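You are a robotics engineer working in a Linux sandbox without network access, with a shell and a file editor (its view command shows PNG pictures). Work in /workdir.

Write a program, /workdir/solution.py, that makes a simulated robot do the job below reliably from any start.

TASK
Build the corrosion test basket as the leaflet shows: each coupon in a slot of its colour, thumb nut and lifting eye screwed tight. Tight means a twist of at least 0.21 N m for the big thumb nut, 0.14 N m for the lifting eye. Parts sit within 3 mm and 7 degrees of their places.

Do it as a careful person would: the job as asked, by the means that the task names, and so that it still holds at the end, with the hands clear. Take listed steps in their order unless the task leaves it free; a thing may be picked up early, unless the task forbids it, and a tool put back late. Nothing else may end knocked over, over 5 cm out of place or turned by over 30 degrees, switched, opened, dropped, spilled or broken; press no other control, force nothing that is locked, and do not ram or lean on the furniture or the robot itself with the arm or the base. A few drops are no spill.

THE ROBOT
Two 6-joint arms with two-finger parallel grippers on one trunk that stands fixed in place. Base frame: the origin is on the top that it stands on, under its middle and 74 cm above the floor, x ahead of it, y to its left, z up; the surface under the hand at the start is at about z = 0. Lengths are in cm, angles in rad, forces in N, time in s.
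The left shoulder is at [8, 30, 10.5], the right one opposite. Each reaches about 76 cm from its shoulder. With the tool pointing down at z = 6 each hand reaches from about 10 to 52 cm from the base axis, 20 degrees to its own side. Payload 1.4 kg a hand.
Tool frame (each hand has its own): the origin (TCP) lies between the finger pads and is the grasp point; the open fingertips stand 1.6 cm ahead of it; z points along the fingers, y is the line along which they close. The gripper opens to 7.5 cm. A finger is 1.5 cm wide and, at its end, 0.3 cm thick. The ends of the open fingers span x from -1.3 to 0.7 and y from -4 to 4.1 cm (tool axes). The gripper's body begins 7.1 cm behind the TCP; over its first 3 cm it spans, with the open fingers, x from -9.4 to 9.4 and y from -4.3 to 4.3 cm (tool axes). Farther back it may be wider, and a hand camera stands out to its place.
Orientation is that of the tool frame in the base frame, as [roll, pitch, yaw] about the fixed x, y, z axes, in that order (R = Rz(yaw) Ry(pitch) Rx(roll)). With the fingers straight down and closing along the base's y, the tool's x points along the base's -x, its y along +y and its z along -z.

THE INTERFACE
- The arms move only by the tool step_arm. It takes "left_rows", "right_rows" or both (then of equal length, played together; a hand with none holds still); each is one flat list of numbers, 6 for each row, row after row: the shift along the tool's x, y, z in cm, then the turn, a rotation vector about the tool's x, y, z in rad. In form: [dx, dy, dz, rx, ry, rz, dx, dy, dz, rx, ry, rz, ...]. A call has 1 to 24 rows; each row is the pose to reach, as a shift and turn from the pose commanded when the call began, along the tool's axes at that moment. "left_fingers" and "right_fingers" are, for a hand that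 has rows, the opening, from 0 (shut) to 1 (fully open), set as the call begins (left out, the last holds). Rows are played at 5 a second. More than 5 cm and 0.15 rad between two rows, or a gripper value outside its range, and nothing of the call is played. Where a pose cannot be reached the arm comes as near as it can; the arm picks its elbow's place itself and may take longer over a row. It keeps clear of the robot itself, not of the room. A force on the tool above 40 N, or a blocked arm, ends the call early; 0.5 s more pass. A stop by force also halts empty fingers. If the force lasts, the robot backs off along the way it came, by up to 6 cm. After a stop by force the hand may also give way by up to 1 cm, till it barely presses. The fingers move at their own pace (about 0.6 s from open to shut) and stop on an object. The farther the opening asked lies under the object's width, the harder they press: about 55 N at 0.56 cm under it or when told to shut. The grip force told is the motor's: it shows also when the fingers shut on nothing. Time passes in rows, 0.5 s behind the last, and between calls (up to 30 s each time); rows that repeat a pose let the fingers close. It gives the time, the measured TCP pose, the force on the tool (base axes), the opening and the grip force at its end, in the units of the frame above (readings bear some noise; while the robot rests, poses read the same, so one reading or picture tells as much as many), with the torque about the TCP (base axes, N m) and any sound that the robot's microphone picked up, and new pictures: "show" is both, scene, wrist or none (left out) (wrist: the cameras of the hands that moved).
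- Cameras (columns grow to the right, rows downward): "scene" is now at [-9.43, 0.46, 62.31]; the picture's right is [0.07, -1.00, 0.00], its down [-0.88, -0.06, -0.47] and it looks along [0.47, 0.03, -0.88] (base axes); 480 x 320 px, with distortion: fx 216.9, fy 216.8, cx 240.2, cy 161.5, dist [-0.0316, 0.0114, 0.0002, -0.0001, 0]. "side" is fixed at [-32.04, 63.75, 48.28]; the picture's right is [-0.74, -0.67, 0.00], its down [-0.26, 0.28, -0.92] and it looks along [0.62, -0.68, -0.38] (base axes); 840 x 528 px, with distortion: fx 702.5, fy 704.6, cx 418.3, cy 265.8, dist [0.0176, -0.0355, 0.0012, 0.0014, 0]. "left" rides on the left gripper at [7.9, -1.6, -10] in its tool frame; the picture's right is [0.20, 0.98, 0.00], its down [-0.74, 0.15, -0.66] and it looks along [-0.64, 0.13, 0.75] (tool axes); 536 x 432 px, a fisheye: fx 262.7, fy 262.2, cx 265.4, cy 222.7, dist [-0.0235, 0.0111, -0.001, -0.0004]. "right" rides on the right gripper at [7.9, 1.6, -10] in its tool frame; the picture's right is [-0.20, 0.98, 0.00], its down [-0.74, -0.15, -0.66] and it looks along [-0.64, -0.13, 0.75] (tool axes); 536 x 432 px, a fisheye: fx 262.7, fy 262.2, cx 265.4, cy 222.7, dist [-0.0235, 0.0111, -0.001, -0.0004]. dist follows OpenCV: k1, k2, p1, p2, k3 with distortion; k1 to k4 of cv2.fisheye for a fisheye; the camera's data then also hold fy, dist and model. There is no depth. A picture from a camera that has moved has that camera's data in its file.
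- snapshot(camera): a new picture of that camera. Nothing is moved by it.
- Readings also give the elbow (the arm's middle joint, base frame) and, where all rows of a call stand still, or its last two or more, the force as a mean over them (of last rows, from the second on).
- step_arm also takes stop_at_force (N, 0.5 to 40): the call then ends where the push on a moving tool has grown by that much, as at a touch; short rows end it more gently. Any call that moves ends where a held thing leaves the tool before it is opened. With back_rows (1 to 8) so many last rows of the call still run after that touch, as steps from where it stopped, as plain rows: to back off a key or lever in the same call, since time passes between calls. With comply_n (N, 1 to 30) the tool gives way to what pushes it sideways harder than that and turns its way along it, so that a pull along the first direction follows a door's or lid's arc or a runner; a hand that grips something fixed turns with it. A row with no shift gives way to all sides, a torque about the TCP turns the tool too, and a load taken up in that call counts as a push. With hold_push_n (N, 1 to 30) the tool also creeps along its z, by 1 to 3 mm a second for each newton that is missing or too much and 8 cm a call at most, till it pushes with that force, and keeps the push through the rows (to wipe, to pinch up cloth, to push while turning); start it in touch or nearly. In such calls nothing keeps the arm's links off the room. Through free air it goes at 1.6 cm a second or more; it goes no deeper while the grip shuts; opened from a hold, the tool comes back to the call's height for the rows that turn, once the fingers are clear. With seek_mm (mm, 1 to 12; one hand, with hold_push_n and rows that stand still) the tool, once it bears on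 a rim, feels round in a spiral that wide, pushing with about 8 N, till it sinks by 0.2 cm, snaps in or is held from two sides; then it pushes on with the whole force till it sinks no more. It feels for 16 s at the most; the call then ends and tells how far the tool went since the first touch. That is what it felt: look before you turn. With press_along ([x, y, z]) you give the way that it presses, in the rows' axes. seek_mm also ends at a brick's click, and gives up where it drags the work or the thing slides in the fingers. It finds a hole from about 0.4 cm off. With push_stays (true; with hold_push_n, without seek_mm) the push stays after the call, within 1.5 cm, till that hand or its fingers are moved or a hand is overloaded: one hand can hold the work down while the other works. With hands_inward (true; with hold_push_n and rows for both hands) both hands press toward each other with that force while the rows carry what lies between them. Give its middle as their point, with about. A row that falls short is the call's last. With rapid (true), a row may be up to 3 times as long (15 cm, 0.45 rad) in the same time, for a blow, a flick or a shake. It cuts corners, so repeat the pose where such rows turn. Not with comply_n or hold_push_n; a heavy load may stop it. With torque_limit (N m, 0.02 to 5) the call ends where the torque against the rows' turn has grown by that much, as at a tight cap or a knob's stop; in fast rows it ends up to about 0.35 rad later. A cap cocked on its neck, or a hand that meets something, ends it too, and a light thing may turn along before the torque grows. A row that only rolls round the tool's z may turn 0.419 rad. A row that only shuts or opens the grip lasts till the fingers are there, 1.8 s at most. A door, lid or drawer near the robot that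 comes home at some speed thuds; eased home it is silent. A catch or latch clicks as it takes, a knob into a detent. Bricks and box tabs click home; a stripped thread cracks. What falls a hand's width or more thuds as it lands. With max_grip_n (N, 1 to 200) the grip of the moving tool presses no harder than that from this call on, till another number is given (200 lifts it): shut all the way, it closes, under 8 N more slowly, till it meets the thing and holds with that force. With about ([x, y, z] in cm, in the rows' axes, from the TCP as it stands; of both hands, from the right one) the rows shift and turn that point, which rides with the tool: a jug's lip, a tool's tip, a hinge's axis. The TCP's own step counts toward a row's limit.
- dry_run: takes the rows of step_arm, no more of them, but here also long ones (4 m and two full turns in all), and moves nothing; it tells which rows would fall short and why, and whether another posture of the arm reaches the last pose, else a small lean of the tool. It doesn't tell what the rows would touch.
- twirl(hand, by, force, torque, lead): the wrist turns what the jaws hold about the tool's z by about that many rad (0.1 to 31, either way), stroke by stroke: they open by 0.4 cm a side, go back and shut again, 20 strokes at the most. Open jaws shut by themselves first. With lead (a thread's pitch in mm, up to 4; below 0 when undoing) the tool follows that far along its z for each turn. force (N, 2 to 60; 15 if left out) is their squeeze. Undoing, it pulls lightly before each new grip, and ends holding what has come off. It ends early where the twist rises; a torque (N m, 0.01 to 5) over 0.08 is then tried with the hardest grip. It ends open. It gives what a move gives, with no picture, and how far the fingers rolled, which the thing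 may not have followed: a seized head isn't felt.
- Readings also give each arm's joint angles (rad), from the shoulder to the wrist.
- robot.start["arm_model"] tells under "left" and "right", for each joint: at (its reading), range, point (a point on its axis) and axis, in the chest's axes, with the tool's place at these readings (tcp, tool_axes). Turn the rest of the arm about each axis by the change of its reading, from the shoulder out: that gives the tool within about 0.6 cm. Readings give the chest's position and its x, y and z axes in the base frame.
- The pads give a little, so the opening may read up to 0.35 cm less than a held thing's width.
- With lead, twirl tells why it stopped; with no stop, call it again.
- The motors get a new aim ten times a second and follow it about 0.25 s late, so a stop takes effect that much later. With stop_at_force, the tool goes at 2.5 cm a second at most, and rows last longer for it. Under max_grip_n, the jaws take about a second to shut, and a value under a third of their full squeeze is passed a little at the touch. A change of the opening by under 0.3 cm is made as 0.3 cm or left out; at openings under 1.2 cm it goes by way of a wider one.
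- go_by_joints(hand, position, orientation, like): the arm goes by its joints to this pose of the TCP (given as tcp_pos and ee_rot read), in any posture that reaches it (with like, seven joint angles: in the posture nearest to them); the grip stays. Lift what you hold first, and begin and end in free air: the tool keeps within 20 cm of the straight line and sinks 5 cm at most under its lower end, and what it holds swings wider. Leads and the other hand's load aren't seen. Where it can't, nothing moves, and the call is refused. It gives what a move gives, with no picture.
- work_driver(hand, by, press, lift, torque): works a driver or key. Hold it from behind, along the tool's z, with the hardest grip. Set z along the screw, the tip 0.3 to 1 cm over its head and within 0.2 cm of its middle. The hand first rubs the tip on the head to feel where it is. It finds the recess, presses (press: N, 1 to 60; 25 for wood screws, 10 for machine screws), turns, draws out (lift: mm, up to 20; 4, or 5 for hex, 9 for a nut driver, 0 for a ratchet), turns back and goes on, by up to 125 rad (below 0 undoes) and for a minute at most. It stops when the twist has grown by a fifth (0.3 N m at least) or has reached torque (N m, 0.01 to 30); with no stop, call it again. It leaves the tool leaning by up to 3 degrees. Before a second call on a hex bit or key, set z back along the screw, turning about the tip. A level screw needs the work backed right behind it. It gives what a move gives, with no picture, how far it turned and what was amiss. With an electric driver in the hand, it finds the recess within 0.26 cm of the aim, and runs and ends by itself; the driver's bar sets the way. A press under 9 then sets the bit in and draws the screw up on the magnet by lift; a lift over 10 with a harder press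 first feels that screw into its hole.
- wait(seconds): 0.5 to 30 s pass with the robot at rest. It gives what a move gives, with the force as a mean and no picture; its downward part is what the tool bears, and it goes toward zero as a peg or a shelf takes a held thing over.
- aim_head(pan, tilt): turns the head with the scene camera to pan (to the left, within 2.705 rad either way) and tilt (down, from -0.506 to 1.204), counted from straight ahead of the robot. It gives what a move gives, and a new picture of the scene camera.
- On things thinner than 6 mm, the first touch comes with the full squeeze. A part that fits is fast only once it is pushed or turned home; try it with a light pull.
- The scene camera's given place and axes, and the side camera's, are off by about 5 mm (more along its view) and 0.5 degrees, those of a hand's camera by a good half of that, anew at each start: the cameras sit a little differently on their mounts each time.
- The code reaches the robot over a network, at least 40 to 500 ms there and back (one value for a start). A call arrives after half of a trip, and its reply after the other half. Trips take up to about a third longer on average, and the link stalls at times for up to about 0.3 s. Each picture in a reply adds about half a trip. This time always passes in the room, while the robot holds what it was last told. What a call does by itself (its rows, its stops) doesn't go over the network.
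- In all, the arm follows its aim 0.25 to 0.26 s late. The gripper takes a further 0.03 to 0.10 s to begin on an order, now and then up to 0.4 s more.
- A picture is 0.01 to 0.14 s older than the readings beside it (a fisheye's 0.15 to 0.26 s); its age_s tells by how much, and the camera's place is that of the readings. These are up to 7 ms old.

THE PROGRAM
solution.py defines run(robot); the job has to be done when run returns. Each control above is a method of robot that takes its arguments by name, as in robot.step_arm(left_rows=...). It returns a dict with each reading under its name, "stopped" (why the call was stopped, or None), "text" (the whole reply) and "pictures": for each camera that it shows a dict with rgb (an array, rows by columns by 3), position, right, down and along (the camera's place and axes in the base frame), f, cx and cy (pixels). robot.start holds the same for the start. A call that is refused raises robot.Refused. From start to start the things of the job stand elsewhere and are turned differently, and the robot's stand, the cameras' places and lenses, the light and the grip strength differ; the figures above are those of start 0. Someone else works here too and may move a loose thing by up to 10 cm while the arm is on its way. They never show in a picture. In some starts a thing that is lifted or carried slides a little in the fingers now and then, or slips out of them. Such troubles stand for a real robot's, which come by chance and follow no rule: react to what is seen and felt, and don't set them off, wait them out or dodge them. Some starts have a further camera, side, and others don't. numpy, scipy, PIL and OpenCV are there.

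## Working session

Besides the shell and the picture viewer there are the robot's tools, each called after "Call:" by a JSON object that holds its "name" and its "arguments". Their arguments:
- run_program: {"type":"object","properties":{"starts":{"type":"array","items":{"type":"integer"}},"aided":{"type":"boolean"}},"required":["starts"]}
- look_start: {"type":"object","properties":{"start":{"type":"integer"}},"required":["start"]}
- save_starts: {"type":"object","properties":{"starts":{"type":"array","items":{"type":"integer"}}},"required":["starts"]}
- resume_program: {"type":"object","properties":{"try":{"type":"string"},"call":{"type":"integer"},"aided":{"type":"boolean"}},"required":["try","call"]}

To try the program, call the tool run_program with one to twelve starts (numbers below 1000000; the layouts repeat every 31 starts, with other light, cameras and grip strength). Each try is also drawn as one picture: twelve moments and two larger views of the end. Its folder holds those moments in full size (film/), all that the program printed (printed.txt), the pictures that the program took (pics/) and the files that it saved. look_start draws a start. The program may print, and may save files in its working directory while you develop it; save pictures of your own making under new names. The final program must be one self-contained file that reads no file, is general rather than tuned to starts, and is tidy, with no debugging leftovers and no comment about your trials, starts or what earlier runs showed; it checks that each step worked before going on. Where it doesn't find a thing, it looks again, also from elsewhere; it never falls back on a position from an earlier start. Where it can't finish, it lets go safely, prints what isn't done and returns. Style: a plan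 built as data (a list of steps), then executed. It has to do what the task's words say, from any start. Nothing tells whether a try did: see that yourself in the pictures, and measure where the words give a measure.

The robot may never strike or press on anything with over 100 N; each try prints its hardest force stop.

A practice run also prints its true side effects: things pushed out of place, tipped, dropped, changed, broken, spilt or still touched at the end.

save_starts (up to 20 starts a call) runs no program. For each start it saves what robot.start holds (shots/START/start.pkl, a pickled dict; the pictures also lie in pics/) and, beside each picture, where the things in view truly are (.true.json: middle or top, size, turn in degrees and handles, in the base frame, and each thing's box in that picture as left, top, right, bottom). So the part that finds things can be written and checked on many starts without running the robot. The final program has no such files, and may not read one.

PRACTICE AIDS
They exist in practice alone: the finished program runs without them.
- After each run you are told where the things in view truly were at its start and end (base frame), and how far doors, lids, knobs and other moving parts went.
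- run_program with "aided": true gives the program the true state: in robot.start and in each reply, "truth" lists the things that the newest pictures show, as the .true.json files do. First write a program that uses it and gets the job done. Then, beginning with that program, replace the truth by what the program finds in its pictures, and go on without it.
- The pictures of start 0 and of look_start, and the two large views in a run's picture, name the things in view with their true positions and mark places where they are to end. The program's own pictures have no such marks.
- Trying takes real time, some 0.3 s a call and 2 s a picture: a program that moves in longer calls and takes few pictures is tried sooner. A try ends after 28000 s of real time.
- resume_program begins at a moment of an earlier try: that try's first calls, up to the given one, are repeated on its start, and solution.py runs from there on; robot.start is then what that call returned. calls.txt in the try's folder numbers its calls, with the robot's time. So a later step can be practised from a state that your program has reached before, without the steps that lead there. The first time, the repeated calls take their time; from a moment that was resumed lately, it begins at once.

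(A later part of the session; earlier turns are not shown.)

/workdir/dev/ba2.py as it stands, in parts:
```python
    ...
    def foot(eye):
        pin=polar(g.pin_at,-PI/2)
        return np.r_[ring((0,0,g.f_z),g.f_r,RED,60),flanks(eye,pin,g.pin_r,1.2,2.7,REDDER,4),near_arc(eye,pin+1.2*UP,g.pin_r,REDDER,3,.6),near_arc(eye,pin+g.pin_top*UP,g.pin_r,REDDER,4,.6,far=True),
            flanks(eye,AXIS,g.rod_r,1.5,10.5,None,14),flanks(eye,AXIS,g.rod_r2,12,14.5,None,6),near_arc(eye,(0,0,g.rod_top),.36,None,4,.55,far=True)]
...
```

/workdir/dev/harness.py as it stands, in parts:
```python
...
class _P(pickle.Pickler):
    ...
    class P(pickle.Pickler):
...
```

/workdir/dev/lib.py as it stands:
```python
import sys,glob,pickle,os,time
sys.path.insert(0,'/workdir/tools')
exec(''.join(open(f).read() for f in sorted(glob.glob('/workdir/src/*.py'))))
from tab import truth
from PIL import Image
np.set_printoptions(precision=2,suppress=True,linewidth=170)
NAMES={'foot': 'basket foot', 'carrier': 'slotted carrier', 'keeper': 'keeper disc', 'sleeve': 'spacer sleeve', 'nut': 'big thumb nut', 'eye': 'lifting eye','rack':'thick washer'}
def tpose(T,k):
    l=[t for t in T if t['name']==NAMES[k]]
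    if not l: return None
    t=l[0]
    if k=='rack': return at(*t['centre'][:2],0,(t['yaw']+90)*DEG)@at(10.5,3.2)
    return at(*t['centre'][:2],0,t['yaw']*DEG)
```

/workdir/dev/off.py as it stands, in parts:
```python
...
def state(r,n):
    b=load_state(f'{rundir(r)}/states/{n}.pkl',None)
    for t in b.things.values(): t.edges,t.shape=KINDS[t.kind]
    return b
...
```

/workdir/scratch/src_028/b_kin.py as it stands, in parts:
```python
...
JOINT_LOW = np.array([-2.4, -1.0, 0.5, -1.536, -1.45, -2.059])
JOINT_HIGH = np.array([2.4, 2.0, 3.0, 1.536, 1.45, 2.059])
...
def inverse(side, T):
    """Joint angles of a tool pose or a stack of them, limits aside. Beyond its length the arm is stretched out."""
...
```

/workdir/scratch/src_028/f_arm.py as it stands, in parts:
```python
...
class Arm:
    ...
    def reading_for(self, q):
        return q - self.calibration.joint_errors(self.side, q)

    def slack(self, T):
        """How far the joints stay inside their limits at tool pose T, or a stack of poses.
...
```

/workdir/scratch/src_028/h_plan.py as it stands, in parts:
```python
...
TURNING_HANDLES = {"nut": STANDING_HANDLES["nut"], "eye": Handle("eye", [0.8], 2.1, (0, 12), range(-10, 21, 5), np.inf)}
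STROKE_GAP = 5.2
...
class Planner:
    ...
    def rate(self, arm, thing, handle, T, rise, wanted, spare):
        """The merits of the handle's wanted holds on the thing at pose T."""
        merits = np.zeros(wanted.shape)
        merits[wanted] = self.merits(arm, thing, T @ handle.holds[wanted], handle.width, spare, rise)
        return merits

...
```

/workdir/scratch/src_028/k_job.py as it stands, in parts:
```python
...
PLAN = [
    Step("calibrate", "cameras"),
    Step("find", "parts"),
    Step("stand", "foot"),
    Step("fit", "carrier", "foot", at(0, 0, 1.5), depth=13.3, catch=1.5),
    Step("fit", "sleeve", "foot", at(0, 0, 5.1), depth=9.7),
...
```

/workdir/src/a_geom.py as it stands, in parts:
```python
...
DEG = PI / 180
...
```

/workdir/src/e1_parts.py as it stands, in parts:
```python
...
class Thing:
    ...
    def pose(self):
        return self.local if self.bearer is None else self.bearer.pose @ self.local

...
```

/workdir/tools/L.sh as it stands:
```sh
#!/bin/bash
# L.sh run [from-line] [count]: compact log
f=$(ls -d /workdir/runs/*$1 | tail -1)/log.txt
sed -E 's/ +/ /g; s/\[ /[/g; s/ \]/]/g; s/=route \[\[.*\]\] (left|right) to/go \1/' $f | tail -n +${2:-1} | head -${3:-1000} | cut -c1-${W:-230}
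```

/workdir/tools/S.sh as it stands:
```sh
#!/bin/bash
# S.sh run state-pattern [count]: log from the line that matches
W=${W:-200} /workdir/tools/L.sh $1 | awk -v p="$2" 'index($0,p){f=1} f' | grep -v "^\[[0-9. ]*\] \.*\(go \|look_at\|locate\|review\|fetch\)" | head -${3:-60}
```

```bash
cd /workdir; cat dev/off.py dev/p1.py dev/p2.py dev/trace.py dev/r1.py dev/res.py
```

```text
# offline replay of saved sightings: exec this, then see_case(run, n)
import sys,glob,os
os.environ['OFFLINE']='1'
exec(''.join(open(f).read() for f in sorted(glob.glob('/workdir/src/*.py'))+['/workdir/dev/harness.py','/workdir/dev/trace.py']))
os.makedirs('/workdir/runs/000_off',exist_ok=True); os.chdir('/workdir/runs/000_off'); Dev.logf=sys.stdout
def rundir(r): return sorted(glob.glob(f'/workdir/runs/*{r}'))[-1]
def case(r,n):
    eyes,arm,view,thing,Dev.truth=load_state(f'{rundir(r)}/sees/{n}.pkl',None)
    for t in eyes.bench.things.values(): t.edges,t.shape=KINDS[t.kind]
    for a in eyes.bench.arms.values(): a.__dict__.setdefault('shunned',[])
    return eyes,arm,view,thing
def state(r,n):
    b=load_state(f'{rundir(r)}/states/{n}.pkl',None)
    for t in b.things.values(): t.edges,t.shape=KINDS[t.kind]
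    return b
if __name__=='__main__' and len(sys.argv)>2 and sys.argv[0].endswith('off.py'):
    for n in sys.argv[2:]:
        eyes,arm,view,thing=case(sys.argv[1],n); eyes.see(arm,view,thing)
exec(open('/workdir/dev/lib.py').read())
class R: pass
def world(s):
    r=R(); r.start=pickle.load(open(f'/workdir/shots/{s}/start.pkl','rb')); b=Bench(r); T=truth(s)
    for k in LOOKS:
        P=tpose(T,k)
        b.add(k,at_rest(k,P)[0])
    S=Survey(View(r.start['pictures']['scene'])); S.explain(b.obstacles()[len(BASES)+2:],2.5)
    taken=S.mask(0.,'white')&(MAP[...,0]>42)&(np.abs(MAP[...,1])<24)
    taken=cv2.morphologyEx(taken.astype(np.uint8),cv2.MORPH_OPEN,disc(1.3)); b.clutter=CELL*cv2.distanceTransform(1-taken,cv2.DIST_L2,5)
    return b
def desc(g,T):
    if not g.merit: return '-'
    G=T@g.hold; q=inverse(g.arm.side,G); lean=np.arcsin(-G[2,0])/DEG
    return f'{g.arm.side[0]}{g.merit:.1f}({lean:.0f})'
if __name__=='__main__':
  for s in map(int,sys.argv[1:]):
    b=world(s); P=Planner(b); steps=PLAN[3:]; t0=time.time(); foot=b.things['foot']
    g,c=P.station(steps); pre=''
    while c>20 and len(pre)<60 and (cl:=P.clearing(steps)): cl[0].local=cl[1].goal; pre+=f'clear {cl[0].name} to {cl[1].goal[:2,3]} '; g,c=P.station(steps)
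    out=pre+f'{s} t{time.time()-t0:.0f} cost {c:.1f} {foot.pose[:2,3]} '
    if g: foot.local=g.goal; out+=f'-> {g.goal[:2,3]} {desc(g,g.goal)} '
    for st in steps:
        t=b.things[st.part]; goal=b.things[st.on].pose@st.seat
        if st.action=='screw': g=P.stroke(t,goal); out+=' scr:'+desc(g,goal); t.local=st.seat; continue
        G=lambda: Goal(goal,b.things[st.on],st.depth+.8); g=P.choose(t,G()); out+=' '+t.kind[:2]+':'
        for _ in range(3):
            if g.merit and g.bearer is not b.things[st.on]:
                out+='via'+desc(g,t.pose)
                if g.bearer: t.local,t.bearer=inv(g.bearer.pose)@g.goal,g.bearer
                else: b.add(t.name,g.goal)
                g=P.choose(t,G())
        out+=desc(g,g.goal); t.local,t.bearer=st.seat,b.things[st.on]
    print(out,flush=True)
# p2.py RUN:STATE ... top view of saved states
exec(open('/workdir/dev/off.py').read().split("if __name__")[0])
def draw(b,extra=()):
    im=np.full((560,880,3),255,np.uint8); P=lambda x,y:(int(440-8*y),int(500-8*x))
    for x,y in MAP[b.clutter<.5]: cv2.circle(im,P(x,y),2,(200,200,200),-1)
    for x,y,hx,hy,r,lo,hi,yaw in b.obstacles()[1:]:
        if r: cv2.circle(im,P(x,y),int(8*r),(0,0,0),1)
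        else: cv2.polylines(im,[np.array([P(*apply(at(x,y,0,yaw),(a*hx,c*hy,0))[:2]) for a,c in((1,1),(1,-1),(-1,-1),(-1,1))])],True,(0,0,0),1)
    for n in LOOKS: cv2.putText(im,n,P(*b.things[n].pose[:2,3]),0,.45,(0,0,200),1)
    for xy,c in extra: cv2.circle(im,P(*xy),3,c,-1)
    return im
if __name__=='__main__':
    ims=[]
    for a in sys.argv[1:]:
        b=state(*a.split(':')); sp,room=b.planner.free_places(6.,[b.things['foot']])
        ims.append(draw(b.bench,[(p,(0,180,0)) for p in sp]))
    Image.fromarray(np.vstack(ims)).save('/workdir/scratch/a.png')

# ---- tracing
def _desc(x):
    if isinstance(x, Thing): return x.name
    if isinstance(x, Arm): return x.side
    if isinstance(x, Step): return f'<{x.action} {x.part}>'
    if isinstance(x, Grip): return f'grip({x.merit:.1f} {x.arm.side if x.arm else None} w{x.handle.width if x.arm else 0} lean {np.arcsin(-x.hold[2, 0]) / DEG if x.arm else 0:.0f}/{180 - tilt_of(x.hold) / DEG if x.arm else 0:.0f} to {x.bearer.name if x.bearer else None})'
    if isinstance(x, np.ndarray): return str(x[:3, 3]) if x.shape == (4, 4) else str(x) if x.size < 8 else '..'
    if isinstance(x, (list, tuple)): return '[' + ','.join(_desc(y) for y in x[:4]) + ']'
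    if isinstance(x, float): return f'{x:.2f}'
    if isinstance(x, (View, Survey)): return ''
    return str(x)
Dev.depth = 0
def _trace(cls, name, after=None, enter=True):
    f = getattr(cls, name)
    def g(self, *a, **k):
        if enter: log('.' * Dev.depth + name, *[_desc(x) for x in a])
        Dev.depth += 1
        try: r = f(self, *a, **k)
        finally: Dev.depth -= 1
        if after: log('.' * Dev.depth + '=' + name, _desc(r), after(self, *a))
        return r
    setattr(cls, name, g)
def nearest_truth(thing):
    names = [TRUE_NAMES[thing.kind]] if thing.kind in TRUE_NAMES else ['guard rod'] if thing.kind == 'guard' else [c + ' coupon' for c in ('copper', 'brass', 'steel')] if thing.kind == 'coupon' else []
    l = [t for n in names for t in Dev.truth.get(n, [])]
    return min(l, key=lambda t: norm(np.array(t['centre']) - thing.middle)) if l else None
def where(thing):
    T = thing.pose; s = f'{thing.name} est {T[:3, 3]} yaw {yaw_of(T) / DEG:.1f} tilt {tilt_of(T) / DEG:.1f}'
    if isinstance(thing.bearer, Arm): s += f' inhand {thing.local[:3, 3]}'
    elif thing.bearer: s += f' local {tw(thing.local)}'
    t = nearest_truth(thing)
    if t: s += f" TRUE {t['centre']} z0 {t['foot_top_z'][0]} yaw {t['yaw']} tilt {t['tilt']}"
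    return s
def armline(arm):
    T = arm.pose
    return f'tcp {T[:3, 3]} lean {180 - tilt_of(T) / DEG:.0f} gap {arm.gap} F {arm.force} lag {np.round((arm.aim - arm.read) * 1000).astype(int)}'
for _n in ('survey', 'look_at', 'locate', 'review', 'fetch', 'take_aim', 'insert', 'put_down', 'hunt', 'fit', 'stand', 'screw', 'recover'): _trace(Builder, _n)
_trace(Builder, 'pick', lambda s, t, g: armline(g.arm))
_trace(Builder, 'inspect', lambda s, t, xy: where(t))
_trace(Silhouettes, 'find', lambda s, *a: '', False)
_trace(Builder, 'let_go')
_trace(Builder, 'push_to', lambda s, arm, t, seat, h, p: f'to {h:.2f} rel {tw(inv(seat) @ t.pose)} F {arm.force}', False)
_trace(Eyes, 'see', lambda s, arm, v, t: arm.side + ' ' + where(t), False)
_trace(Arm, 'settle', lambda s, T, p=AXIS, *a: f'miss {s.miss(T, p)} rot {tw(inv(T) @ s.pose)[3:]} droop {np.round(s.droop * 1000).astype(int)}', False)
_trace(Arm, 'fingers', lambda s, *a: armline(s), False)
_trace(Bench, 'route', lambda s, arm, goal, *a: f'{arm.side} to {goal[:3, 3]} lean {180 - tilt_of(goal) / DEG:.0f}', False)
_trace(Builder, 'sweep', lambda s, arm, *a: armline(arm) + f' M {arm.torque[2]} tw {arm.twisting():.2f}', False)
_trace(Planner, 'station', lambda s, *a: '', False)
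_ti = Trouble.__init__
def _tinit(s, *a): _ti(s, *a); log('TROUBLE', *a)
Trouble.__init__ = _tinit
View.__getstate__ = lambda s: {**s.__dict__, 'rgb': cv2.imencode('.png', s.rgb.astype(np.uint8))[1]}
View.__setstate__ = lambda s, d: s.__dict__.update({**d, 'rgb': cv2.imdecode(d['rgb'], 1).astype(np.float32)})
_see = Eyes.see
def _see_saved(self, arm, view, thing):
    if sys._getframe(1).f_code.co_name != 'see' and not os.environ.get('OFFLINE'):
        os.makedirs('sees', exist_ok=True); c, self.bench.clutter = self.bench.clutter, None
        dump((self, arm, view, thing, Dev.truth), f'sees/{Dev.n + 1}.pkl'); self.bench.clutter = c
    return _see(self, arm, view, thing)
Eyes.see = _see_saved
def evaluate(robot):
    robot.snapshot(camera='scene')
    if not Dev.truth: return 'no truth'
    F = true_pose('foot'); out = []
    def rel(t): return apply(inv(F), [*t['centre'][:2], t['foot_top_z'][0]])
    for n, z in (('carrier', 1.5), ('sleeve', 5.1), ('keeper', 9.1), ('washer', 11.5), ('nut', 12.0), ('eye', 13.6)):
        t = Dev.truth[TRUE_NAMES[n]][0]; d = rel(t) - [0, 0, z]
        if norm(d) > .2 or t['tilt'] > 3: out.append(f"{n} off {d} tilt {t['tilt']}")
    for n in ('copper coupon', 'brass coupon', 'steel coupon', 'guard rod'):
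        for t in Dev.truth[n]:
            p = rel(t); a = np.arctan2(p[1], p[0]) / DEG % 360
            if abs(norm(p[:2]) - (4.6 if n[0] == 'g' else 3.6)) > .3 or abs(p[2] - 1.9) > .15 or t['tilt'] > 5: out.append(f"{n} at {p} tilt {t['tilt']}")
            log(n, p, round(a), t['tilt'])
    return '; '.join(out) or 'ALL IN PLACE'
def go_on(robot, b, first):
    try:
        for step in PLAN[first:]:
            save_state(b, f'{PLAN.index(step)} {step.action} {step.part}')
            b.perform(step)
        b.perform(CLEAR_HANDS); save_state(b, 'end')
        e = evaluate(robot); log('EVAL', e); print(e)
    except Exception as e: log(traceback.format_exc()); print('FAIL', step.action, step.part, repr(e))
    print('t', Dev.t, 'calls', Dev.calls)
def run(robot):
    robot = Wrapped(robot); go_on(robot, Builder(robot, PLAN), 0)
def resume(robot, path):
    robot = Wrapped(robot); b = load_state(path, robot)
    for t in b.things.values(): t.edges, t.shape = KINDS[t.kind]
    b.plan = PLAN
    return robot, b
```

```bash
cd /workdir; ls runs/029_start80/states; python3 dev/p2.py 029_start80:27 029_start63:$(ls runs/029_start63/states | sort -n | sed -n 3p | cut -d. -f1); python3 dev/p1.py 18 1 9 8
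```

```text
0.pkl
27.pkl
45.pkl
6.pkl
18 t4 cost 0.8 [14.4  4.9]  ca:l2.0(-25) sl:l2.1(-30) co:l2.1(15) co:l2.4(10) co:r2.6(0) co:r2.5(5) co:r2.5(10) co:r2.5(10) gu:r2.6(0) gu:r2.5(10) gu:r2.4(10) ke:l2.4(20) wa:l2.4(20) nu:l2.4(10) scr:l2.4(0) ey:r2.0(80) scr:l2.0(0)
1 t7 cost 2.3 [21.1 18.2] -> [30.  6.] l2.4(20)  ca:l2.2(-25) sl:r2.2(-30) co:l2.6(5) co:r2.1(15) co:r2.3(15) co:l2.3(35) co:l2.3(35) co:r2.3(35) gu:r2.4(20) gu:r2.4(-10) gu:r2.5(-10) ke:l2.4(20) wa:l2.4(20) nu:r2.4(20) scr:l2.1(10) ey:l2.0(80) scr:l1.8(5)
9 t11 cost 5.5 [33.9  2. ] -> [22.5 -1.5] l2.4(20)  ca:l2.4(-25) sl:r2.2(-20) co:r2.5(10) co:r2.3(15) co:r2.6(5) co:r2.6(0) co:r2.3(35) co:r2.4(-10) gu:r2.5(10) gu:r2.6(0) gu:r2.6(0) ke:l2.4(20) wa:l2.4(20) nu:r2.4(20) scr:r2.1(10) ey:vial1.7(23)l2.0(80) scr:r1.9(5)
8 t8 cost 3.9 [25.6 16.1] -> [37.5 18. ] l2.4(20)  ca:l2.3(-25) sl:l2.3(-30) co:l2.6(5) co:l2.5(10) co:l2.3(15) co:l2.3(35) co:l2.3(35) co:r2.3(35) gu:l2.1(30) gu:l2.3(30) gu:r2.3(30) ke:l2.4(20) wa:l2.4(20) nu:l2.3(-20) scr:l2.0(10) ey:l1.2(80) scr:l1.8(5)
```

View /workdir/scratch/a.png

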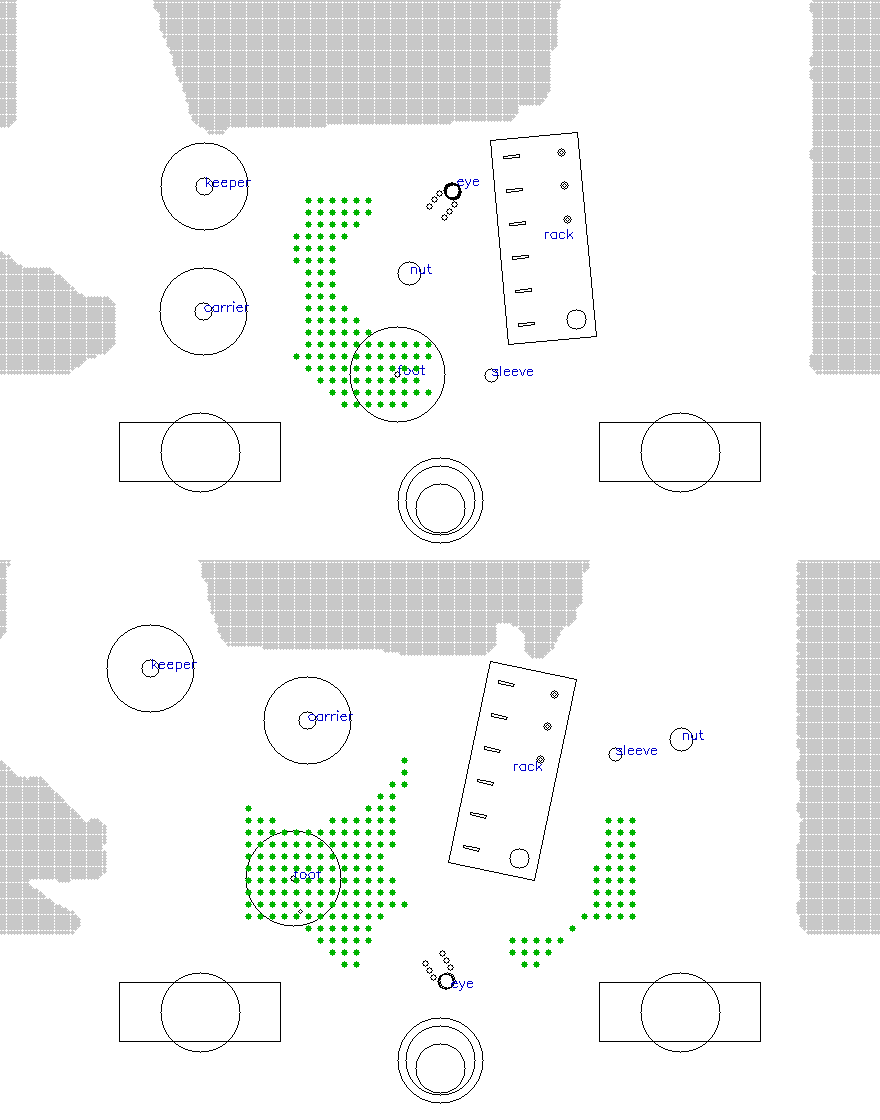

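```bash
cd /workdir; ls runs/029_start63/states | sort -n | tr '\n' ' '; ls runs/029_start71/states | sort -n | tr '\n' ' '; echo; W=200 tools/L.sh 029_start63 | grep -n "station\|STATE" | head -30; W=220 tools/S.sh 029_start63 "fit eye" 70 | grep -v "fit[0-9]"
```

```text
0.pkl 6.pkl 25.pkl 44.pkl 68.pkl 90.pkl 111.pkl 131.pkl 149.pkl 166.pkl 183.pkl 208.pkl 224.pkl 243.pkl 263.pkl 291.pkl 311.pkl 329.pkl 420.pkl 446.pkl 0.pkl 6.pkl 28.pkl 47.pkl 74.pkl 101.pkl 124.pkl 153.pkl 181.pkl 200.pkl 228.pkl 255.pkl 274.pkl 295.pkl 313.pkl 339.pkl 359.pkl 384.pkl 500.pkl 536.pkl 
1:[0 0.0] STATE 0 0 calibrate cameras
6:[6 14.4] STATE 6 1 find parts
51:[25 62.6] STATE 25 2 stand foot
54:[26 62.6] .=station [grip(2.4 left w0.8 lean 20/20 to None),4.16] 
82:[44 109.9] STATE 44 3 fit carrier
119:[68 151.2] STATE 68 4 fit sleeve
158:[90 199.6] STATE 90 5 fit coupon 1
194:[111 245.4] STATE 111 6 fit coupon 2
228:[131 288.4] STATE 131 7 fit coupon 3
260:[149 319.2] STATE 149 8 fit coupon 4
292:[166 345.3] STATE 166 9 fit coupon 5
324:[183 373.9] STATE 183 10 fit coupon 6
370:[208 417.4] STATE 208 11 fit guard rod 1
402:[224 444.1] STATE 224 12 fit guard rod 2
434:[243 475.4] STATE 243 13 fit guard rod 3
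466:[263 515.4] STATE 263 14 fit keeper
502:[291 572.9] STATE 291 15 fit washer
535:[311 607.3] STATE 311 16 fit nut
569:[329 646.4] STATE 329 17 screw nut
667:[420 802.5] STATE 420 18 fit eye
716:[446 857.9] STATE 446 19 screw eye
[420 802.5] STATE 420 18 fit eye
[420 802.5] fit <fit eye>
[421 802.5] ..pick eye grip(2.0 left w3.1 lean 80/80 to foot)
[426 822.8] ...=see True left eye est [9.18 -1.76 1.37] yaw 121.5 tilt 103.0 TRUE [9.9, -0.6, 0.8] z0 -0.7 yaw 122.0 tilt 104
[427 824.9] ...=settle None miss [-0.04 0.04 0.13] rot [-0.1 0.35 0.32] droop [0 2 0 0 -3 -4]
[428 827.3] ...=fingers None tcp [12.05 0.05 1.8] lean 23 gap 3.17 F [0.5 -0.5 0.6] lag [-1 4 0 -3 3 3]
[429 829.3] ..=pick None tcp [12.06 -0.03 4.66] lean 23 gap 3.17 F [0.3 -0.3 -0.9] lag [1 -7 0 3 -7 -5]
[429 829.3] .insert eye 0.70 0.00
[429 829.3] ..take_aim eye 0.70
[432 838.8] ...=see True left eye est [15.35 -6.89 16.32] yaw 10.7 tilt 1.1 inhand [3.04 0.03 1.85] TRUE [14.2, -7.0, 18.6] z0 16.1 yaw 13.0 tilt 1
[432 838.8] ...=see True left foot est [14.91 -8.97 0.13] yaw -109.2 tilt 0.2 TRUE [13.9, -9.2, 7.4] z0 0.0 yaw -109.0 tilt 0
[434 842.3] ..=settle None miss [0.02 0.06 -0.14] rot [0.08 0.34 0.36] droop [0 2 0 0 -3 -4]
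[435 844.2] ..=push_to 0.81 to -0.30 rel [0.14 -0.3 0.51 -1.3 -0.4 0.13] F [0.4 0.5 0.9]
[436 845.6] ..=push_to -0.44 to 1.50 rel [-0.01 0.04 1.06 0.57 -0.32 -0.08] F [0.4 -1.9 0.1]
[436 845.6] ..take_aim eye 0.70
[438 847.3] ...=see True left eye est [14.89 -6.63 16.37] yaw 10.4 tilt 0.7 inhand [3.02 0.04 1.9] TRUE [13.5, -6.7, 18.6] z0 16.2 yaw 12.0 tilt 1
[438 847.3] ...=see True left foot est [15.11 -8.91 0.1] yaw -109.2 tilt 0.3 TRUE [13.9, -9.2, 7.4] z0 0.0 yaw -109.0 tilt 0
[440 850.4] ..=settle None miss [-0.08 -0.02 -0.07] rot [0.3 0.43 0.37] droop [0 2 0 0 -3 -4]
[441 852.6] ..=push_to 0.49 to -0.30 rel [-0.04 -0.22 0.19 -0.73 -0.24 -0.1] F [0.1 -0.5 0.4]
[442 854.0] ..=push_to 0.38 to -0.45 rel [-0.02 -0.29 -0.07 -0.66 -0.51 -0.29] F [0.2 -3. -1.4]
[442 854.0] .let_go eye
[444 856.1] ..=fingers None tcp [14.81 -7.95 17.42] lean 80 gap 3.99 F [0.5 1. 0.4] lag [1 1 0 0 -2 -4]
[446 857.9] ..=see True left foot est [15.11 -8.92 0.05] yaw -109.2 tilt 0.2 TRUE [13.9, -9.2, 7.4] z0 0.0 yaw -109.0 tilt 0
[446 857.9] .=see True left eye est [15.14 -8.96 14.15] yaw 10.8 tilt 0.2 local [0. 0. 14.1 0. -0. 120.01] TRUE [13.9, -9.2, 16.5] z0 14.1 yaw 12.0 tilt 0
[446 857.9] STATE 446 19 screw eye
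[446 857.9] screw <screw eye>
[446 857.9] TROUBLE no hand can turn the eye
[446 857.9] recover <screw eye>
[447 859.3] .=fingers None tcp [14.52 -6.22 19.56] lean 81 gap 4.28 F [0.1 -0.2 -0.3] lag [1 -1 1 2 -2 -2]
[448 861.3] screw <screw eye>
[448 861.3] TROUBLE no hand can turn the eye
[448 861.3] recover <screw eye>
[449 862.5] .=fingers None tcp [14.46 -6.28 22.24] lean 80 gap 4.28 F [0.3 0.3 -0.5] lag [3 -1 -2 3 -5 -3]
[450 864.3] screw <screw eye>
[450 864.3] TROUBLE no hand can turn the eye
[450 864.3] recover <screw eye>
[451 865.5] .=fingers None tcp [14.48 -6.33 24.86] lean 80 gap 4.28 F [-0.2 0.7 -0.6] lag [2 -2 -4 5 -6 -4]
[452 867.2] screw <screw eye>
[452 867.2] TROUBLE no hand can turn the eye
[452 867.2] recover <screw eye>
[453 868.4] .=fingers None tcp [14.52 -6.46 27.53] lean 80 gap 4.28 F [-0.6 0.1 0.3] lag [-1 -4 0 3 -1 -4]
[454 870.2] screw <screw eye>
[454 870.2] TROUBLE no hand can turn the eye
[454 870.2] recover <screw eye>
[455 871.4] .=fingers None tcp [14.51 -6.53 30.24] lean 80 gap 4.28 F [-0.8 0.3 0.4] lag [2 -2 1 0 -6 -5]
[456 873.2] screw <screw eye>
[456 873.2] TROUBLE no hand can turn the eye
[456 873.2] Traceback (most recent call last):
 File "solution.py", line 2383, in go_on
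 b.perform(step)
 ~~~~~~~~~^^^^^^
```

```bash
cd /workdir; cat > dev/p4.py <<'EOF'
exec(open('/workdir/dev/off.py').read().split("if __name__")[0])
np.set_printoptions(linewidth=220,precision=2,suppress=True)
for a in sys.argv[1:]:
    b=state(*a.split(':')); P=b.planner; foot=b.things['foot']; st=PLAN[-1]; T=foot.pose@st.seat; h=TURNING_HANDLES['eye']
    print(a,foot.pose[:3,3])
    for arm in b.arms:
        print(arm.side,'offsets',b.bench.calibration.state[b.bench.calibration.slots[arm.side]][:6]/DEG,'shunned',len(arm.shunned))
        for row in range(len(h.holds)):
            if not h.usable[row].any(): continue
            s=arm.slack(T@h.holds[row]); half=np.min([np.roll(s,k) for k in range(-6,7)],0); i=half.argmax()
            m=P.rate(arm,b.things['eye'],h,T,0.0,np.tile(h.usable.any(1)[:,None],24),STROKE_GAP-h.width)[row]
            q=arm.reading_for(inverse(arm.side,T@h.holds[row][np.arange(i-6,i+7)%24]))
            print(' row',row,'best half-turn slack %.2f'%half.max(),'merit',np.min([np.roll(m,k) for k in range(-6,7)],0).max().round(2),'lo',(q-JOINT_LOW).min(0),'hi',(JOINT_HIGH-q).min(0))
EOF
python3 dev/p4.py 029_start63:446 029_start71:536; W=220 tools/S.sh 029_start71 "screw eye" 400 | grep -v "fit[0-9]" | grep -v "=sweep" | tail -70
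```

```text
029_start63:446 [15.11 -8.92  0.05]
left offsets [-0.42  0.74 -2.19 -2.24  2.2  -2.93] shunned 0
 row 0 best half-turn slack -0.55 merit 0.0 lo [ 0.88  1.34 -0.24  2.97  1.28  0.14] hi [ 3.59  0.98  1.65 -0.55  1.32  1.15]
 row 1 best half-turn slack -0.49 merit 0.0 lo [ 0.92  1.38 -0.24  3.04  1.34  0.11] hi [ 3.62  1.01  1.73 -0.49  1.4   1.12]
 row 2 best half-turn slack -0.37 merit 0.0 lo [ 0.96  1.42 -0.11  3.12  1.41  0.07] hi [ 3.64  1.11  1.81 -0.37  1.49  1.09]
 row 3 best half-turn slack -0.11 merit 0.0 lo [1.   1.54 0.28 3.18 1.32 0.57] hi [ 3.66  1.33  1.99 -0.11  1.4   0.55]
 row 4 best half-turn slack -0.12 merit 0.0 lo [1.03 1.54 0.49 3.01 1.24 0.53] hi [ 3.7   1.46  2.   -0.12  1.32  0.51]
 row 5 best half-turn slack -0.14 merit 0.0 lo [1.06 1.43 0.48 2.87 1.15 0.49] hi [ 3.73  1.45  1.83 -0.14  1.23  0.47]
 row 6 best half-turn slack -0.17 merit 0.0 lo [1.02 1.33 0.46 2.72 1.06 0.44] hi [ 3.69  1.44  1.68 -0.17  1.14  0.43]
right offsets [ 0.33  0.23  0.41 -3.16 -1.33 -2.65] shunned 0
 row 0 best half-turn slack -0.10 merit 0.0 lo [3.22 0.66 1.05 2.97 1.37 0.12] hi [ 1.05  1.83  0.99 -0.1   1.25  1.36]
 row 1 best half-turn slack -0.03 merit 0.0 lo [3.29 0.7  1.12 3.01 1.42 0.06] hi [ 1.08  1.91  1.03 -0.03  1.34  1.32]
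 row 2 best half-turn slack 0.03 merit 0.0 lo [3.36 0.85 1.18 3.03 1.48 0.8 ] hi [1.05 1.99 1.16 0.03 1.42 0.56]
 row 3 best half-turn slack 0.02 merit 0.0 lo [3.43 0.84 1.25 2.95 1.39 0.73] hi [1.12 2.07 1.17 0.02 1.34 0.49]
 row 4 best half-turn slack 0.01 merit 0.0 lo [3.5  0.84 1.32 2.88 1.3  0.67] hi [1.19 2.16 1.18 0.01 1.25 0.42]
 row 5 best half-turn slack -0.01 merit 0.0 lo [3.54 0.76 1.31 2.81 1.21 0.6 ] hi [ 1.23  2.15  1.11 -0.01  1.16  0.35]
 row 6 best half-turn slack -0.04 merit 0.0 lo [3.47 0.67 1.3  2.73 1.13 0.53] hi [ 1.16  2.13  1.04 -0.04  1.08  0.27]
029_start71:536 [27.14  2.95  0.07]
left offsets [-0.9   0.27  0.51  0.56  1.49  0.39] shunned 0
 row 0 best half-turn slack -0.30 merit 0.0 lo [1.39 1.06 0.25 2.83 1.24 1.42] hi [ 3.07  1.28  1.33 -0.3   1.38 -0.15]
 row 1 best half-turn slack -0.16 merit 0.0 lo [ 1.34  1.12  0.43  2.91  1.36 -0.14] hi [ 3.17  1.41  1.42 -0.16  1.4   1.37]
 row 2 best half-turn slack -0.03 merit 0.0 lo [1.39 1.21 0.58 3.   1.42 0.1 ] hi [ 3.18  1.51  1.54 -0.03  1.48  1.1 ]
 row 3 best half-turn slack 0.04 merit 1.78 lo [1.43 1.29 0.71 2.98 1.33 0.59] hi [3.2  1.61 1.66 0.04 1.4  0.56]
 row 4 best half-turn slack 0.03 merit 0.0 lo [1.48 1.29 0.83 2.86 1.24 0.54] hi [3.25 1.71 1.66 0.03 1.31 0.51]
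 row 5 best half-turn slack 0.02 merit 0.0 lo [1.51 1.2  0.83 2.74 1.15 0.49] hi [3.28 1.7  1.54 0.02 1.22 0.46]
 row 6 best half-turn slack 0.00 merit 0.0 lo [1.46 1.11 0.82 2.63 1.07 0.45] hi [3.23 1.7  1.43 0.   1.14 0.41]
right offsets [ 0.1  -0.43 -0.34  1.03 -1.43  1.99] shunned 0
 row 0 best half-turn slack -0.50 merit 0.0 lo [ 3.2   1.24 -0.27  2.84  1.38 -0.23] hi [ 1.3   0.98  1.53 -0.5   1.24  1.46]
 row 1 best half-turn slack -0.45 merit 0.0 lo [ 3.24  1.3  -0.27  2.93  1.43 -0.26] hi [ 1.32  1.01  1.63 -0.45  1.33  1.44]
 row 2 best half-turn slack -0.22 merit 0.0 lo [ 3.28  1.4   0.07  3.05  1.49 -0.01] hi [ 1.32  1.21  1.79 -0.22  1.41  1.17]
 row 3 best half-turn slack -0.03 merit 0.0 lo [3.32 1.51 0.34 3.09 1.4  0.49] hi [ 1.34  1.37  1.96 -0.03  1.33  0.63]
 row 4 best half-turn slack -0.05 merit 0.0 lo [3.36 1.51 0.52 2.94 1.31 0.45] hi [ 1.38  1.49  1.97 -0.05  1.24  0.59]
 row 5 best half-turn slack -0.06 merit 0.0 lo [3.38 1.4  0.51 2.79 1.22 0.41] hi [ 1.4   1.48  1.81 -0.06  1.15  0.55]
 row 6 best half-turn slack -0.08 merit 0.0 lo [3.34 1.3  0.5  2.66 1.14 0.36] hi [ 1.36  1.47  1.67 -0.08  1.07  0.51]
[536 1054.6] STATE 536 19 screw eye
[536 1054.6] screw <screw eye>
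[541 1075.2] .=see True left foot est [27.58 3.17 -0.07] yaw -6.9 tilt 0.5 TRUE [28.0, 3.4, 7.4] z0 0.0 yaw -52.0 tilt 0
[542 1077.7] .=settle None miss [0.02 -0.06 0.1] rot [0.05 -0.27 0.08] droop [1 -4 6 0 -1 -3]
[543 1079.2] .=fingers None tcp [27.52 3.09 15.53] lean 5 gap 2.01 F [-0.1 0.1 -0.4] lag [0 -4 7 0 -3 -1]
[546 1083.8] .=fingers None tcp [27.54 3.16 15.52] lean 5 gap 5.2 F [1. -0.8 -0.4] lag [-1 3 1 5 -1 -6]
[548 1088.4] .=fingers None tcp [27.46 3.06 15.27] lean 6 gap 2.01 F [-0.3 -0.6 -0.6] lag [0 -11 8 -3 -1 -4]
[553 1096.0] .=fingers None tcp [27.67 3.22 15.26] lean 4 gap 5.2 F [0.7 -1.4 -0.2] lag [-1 -8 3 2 -10 -12]
[555 1100.6] .=fingers None tcp [27.41 3. 15.23] lean 5 gap 2.01 F [0.9 -1.6 1.] lag [0 -11 7 -2 3 -1]
[560 1108.3] .=fingers None tcp [27.71 3.25 15.21] lean 4 gap 5.2 F [-0.1 0.2 -0.1] lag [-1 -13 7 -2 -12 -9]
[562 1113.0] .=fingers None tcp [27.43 3.02 15.2] lean 5 gap 2.01 F [1.3 -1.6 -0.5] lag [1 -5 -3 7 1 -2]
[567 1120.6] .=fingers None tcp [27.67 3.22 15.34] lean 4 gap 5.2 F [-0.1 0.2 -0.6] lag [-1 -6 4 1 -10 -4]
[569 1125.2] .=fingers None tcp [27.4 3.02 15.2] lean 5 gap 2.01 F [1.1 -0.6 0.3] lag [1 -10 4 0 1 -5]
[574 1132.8] .=fingers None tcp [27.72 3.24 15.2] lean 4 gap 5.2 F [0. -1. 0.7] lag [-2 -6 -2 7 -11 -6]
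[576 1137.6] .=fingers None tcp [27.43 3.03 15.26] lean 5 gap 2.01 F [1.2 -1. 0.5] lag [-1 -9 5 0 3 -1]
[581 1145.2] .=fingers None tcp [27.66 3.23 15.24] lean 4 gap 5.2 F [0. -0.8 0.6] lag [0 -7 1 3 -12 -10]
[583 1149.8] .=fingers None tcp [27.41 2.98 15.24] lean 5 gap 2.01 F [0.9 -1.4 0.7] lag [3 -8 3 3 -1 -2]
[588 1157.3] .=fingers None tcp [27.67 3.2 15.24] lean 4 gap 5.2 F [0.9 -0.9 0.2] lag [1 -12 7 -1 -12 -11]
[590 1162.1] .=fingers None tcp [27.42 3.01 15.21] lean 5 gap 2.01 F [0.5 -0.7 0.5] lag [1 -10 5 1 1 0]
[595 1169.7] .=fingers None tcp [27.7 3.25 15.24] lean 4 gap 5.2 F [0.5 0.4 -0.8] lag [-1 -8 1 3 -12 -6]
[597 1174.3] .=fingers None tcp [27.42 3.01 15.32] lean 5 gap 2.01 F [1.3 -0.5 -0.2] lag [0 -12 11 -5 3 -2]
[602 1181.2] .=fingers None tcp [27.54 3.15 15.3] lean 5 gap 5.17 F [-1.3 -0.3 -1.2] lag [-4 -9 7 -1 1 -14]
[604 1183.0] ..=see False left foot est [27.58 3.17 -0.07] yaw -6.9 tilt 0.5 TRUE [28.0, 3.4, 7.4] z0 0.0 yaw -52.0 tilt 0
[604 1183.0] .=see False left eye est [27.49 3.09 13.53] yaw -67.9 tilt 0.5 local [0. 0. 13.6 0. 0. -61.05] TRUE [28.0, 3.4, 16.0] z0 13.6 yaw 127.0 tilt 0
[606 1185.4] ...=see False left foot est [27.58 3.17 -0.07] yaw -6.9 tilt 0.5 TRUE [28.0, 3.4, 7.4] z0 0.0 yaw -52.0 tilt 0
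[606 1185.4] ..=see False left eye est [27.49 3.09 13.53] yaw -67.9 tilt 0.5 local [0. 0. 13.6 0. 0. -61.05] TRUE [28.0, 3.4, 16.0] z0 13.6 yaw 127.0 tilt 0
[609 1188.5] ...=see False left foot est [27.58 3.17 -0.07] yaw -6.9 tilt 0.5 TRUE [28.0, 3.4, 7.4] z0 0.0 yaw -52.0 tilt 0
[609 1188.5] ..=see False left eye est [27.49 3.09 13.53] yaw -67.9 tilt 0.5 local [0. 0. 13.6 0. 0. -61.05] TRUE [28.0, 3.4, 16.0] z0 13.6 yaw 127.0 tilt 0
[612 1192.4] ...=see False left foot est [27.58 3.17 -0.07] yaw -6.9 tilt 0.5 TRUE [28.0, 3.4, 7.4] z0 0.0 yaw -52.0 tilt 0
[612 1192.4] ..=see False left eye est [27.49 3.09 13.53] yaw -67.9 tilt 0.5 local [0. 0. 13.6 0. 0. -61.05] TRUE [28.0, 3.4, 16.0] z0 13.6 yaw 127.0 tilt 0
[613 1192.4] TROUBLE the eye is not seen in its place
[613 1192.4] recover <screw eye>
[614 1194.0] .=fingers None tcp [22.73 4.98 21.97] lean 40 gap 7.48 F [1.3 0.8 0.2] lag [1 -2 3 3 -5 0]
[615 1196.5] screw <screw eye>
[617 1199.7] .=see False left foot est [27.58 3.17 -0.07] yaw -6.9 tilt 0.5 TRUE [28.0, 3.4, 7.4] z0 0.0 yaw -52.0 tilt 0
[619 1202.3] ...=see False left foot est [27.58 3.17 -0.07] yaw -6.9 tilt 0.5 TRUE [28.0, 3.4, 7.4] z0 0.0 yaw -52.0 tilt 0
[622 1205.3] ...=see False left foot est [27.58 3.17 -0.07] yaw -6.9 tilt 0.5 TRUE [28.0, 3.4, 7.4] z0 0.0 yaw -52.0 tilt 0
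[623 1205.3] ..survey [foot] []
[630 1223.5] ...=see False left foot est [22.8 3.6 0.] yaw -6.9 tilt 0.0 TRUE [28.0, 3.4, 7.4] z0 0.0 yaw -52.0 tilt 0
[636 1240.9] ...=see False right foot est [22.8 3.6 0.] yaw -6.9 tilt 0.0 TRUE [28.0, 3.4, 7.4] z0 0.0 yaw -52.0 tilt 0
[637 1240.9] ..survey [foot] [[22.8 3.6]]
[661 1311.4] ...=see False left foot est [36.4 29.6 0.] yaw -6.9 tilt 0.0 TRUE [29.1, 4.1, 7.4] z0 0.0 yaw -50.0 tilt 0
[662 1311.4] ..survey [foot] [[22.8 3.6],[36.4 29.6]]
[682 1367.1] ...=see False right foot est [45.2 -4. 0.] yaw -6.9 tilt 0.0 TRUE [30.1, 5.2, 7.4] z0 0.0 yaw -51.0 tilt 0
[685 1370.6] ...=see False right foot est [45.2 -4. 0.] yaw -6.9 tilt 0.0 TRUE [30.1, 5.2, 7.4] z0 0.0 yaw -51.0 tilt 0
[686 1370.6] ..survey [foot] [[22.8 3.6],[36.4 29.6],[45.2 -4.]]
[707 1428.8] ...=see False right foot est [40. -12.8 0.] yaw -6.9 tilt 0.0 TRUE [30.3, 5.6, 7.4] z0 0.0 yaw -51.0 tilt 0
[710 1432.3] ...=see False right foot est [40. -12.8 0.] yaw -6.9 tilt 0.0 TRUE [30.3, 5.6, 7.4] z0 0.0 yaw -51.0 tilt 0
```

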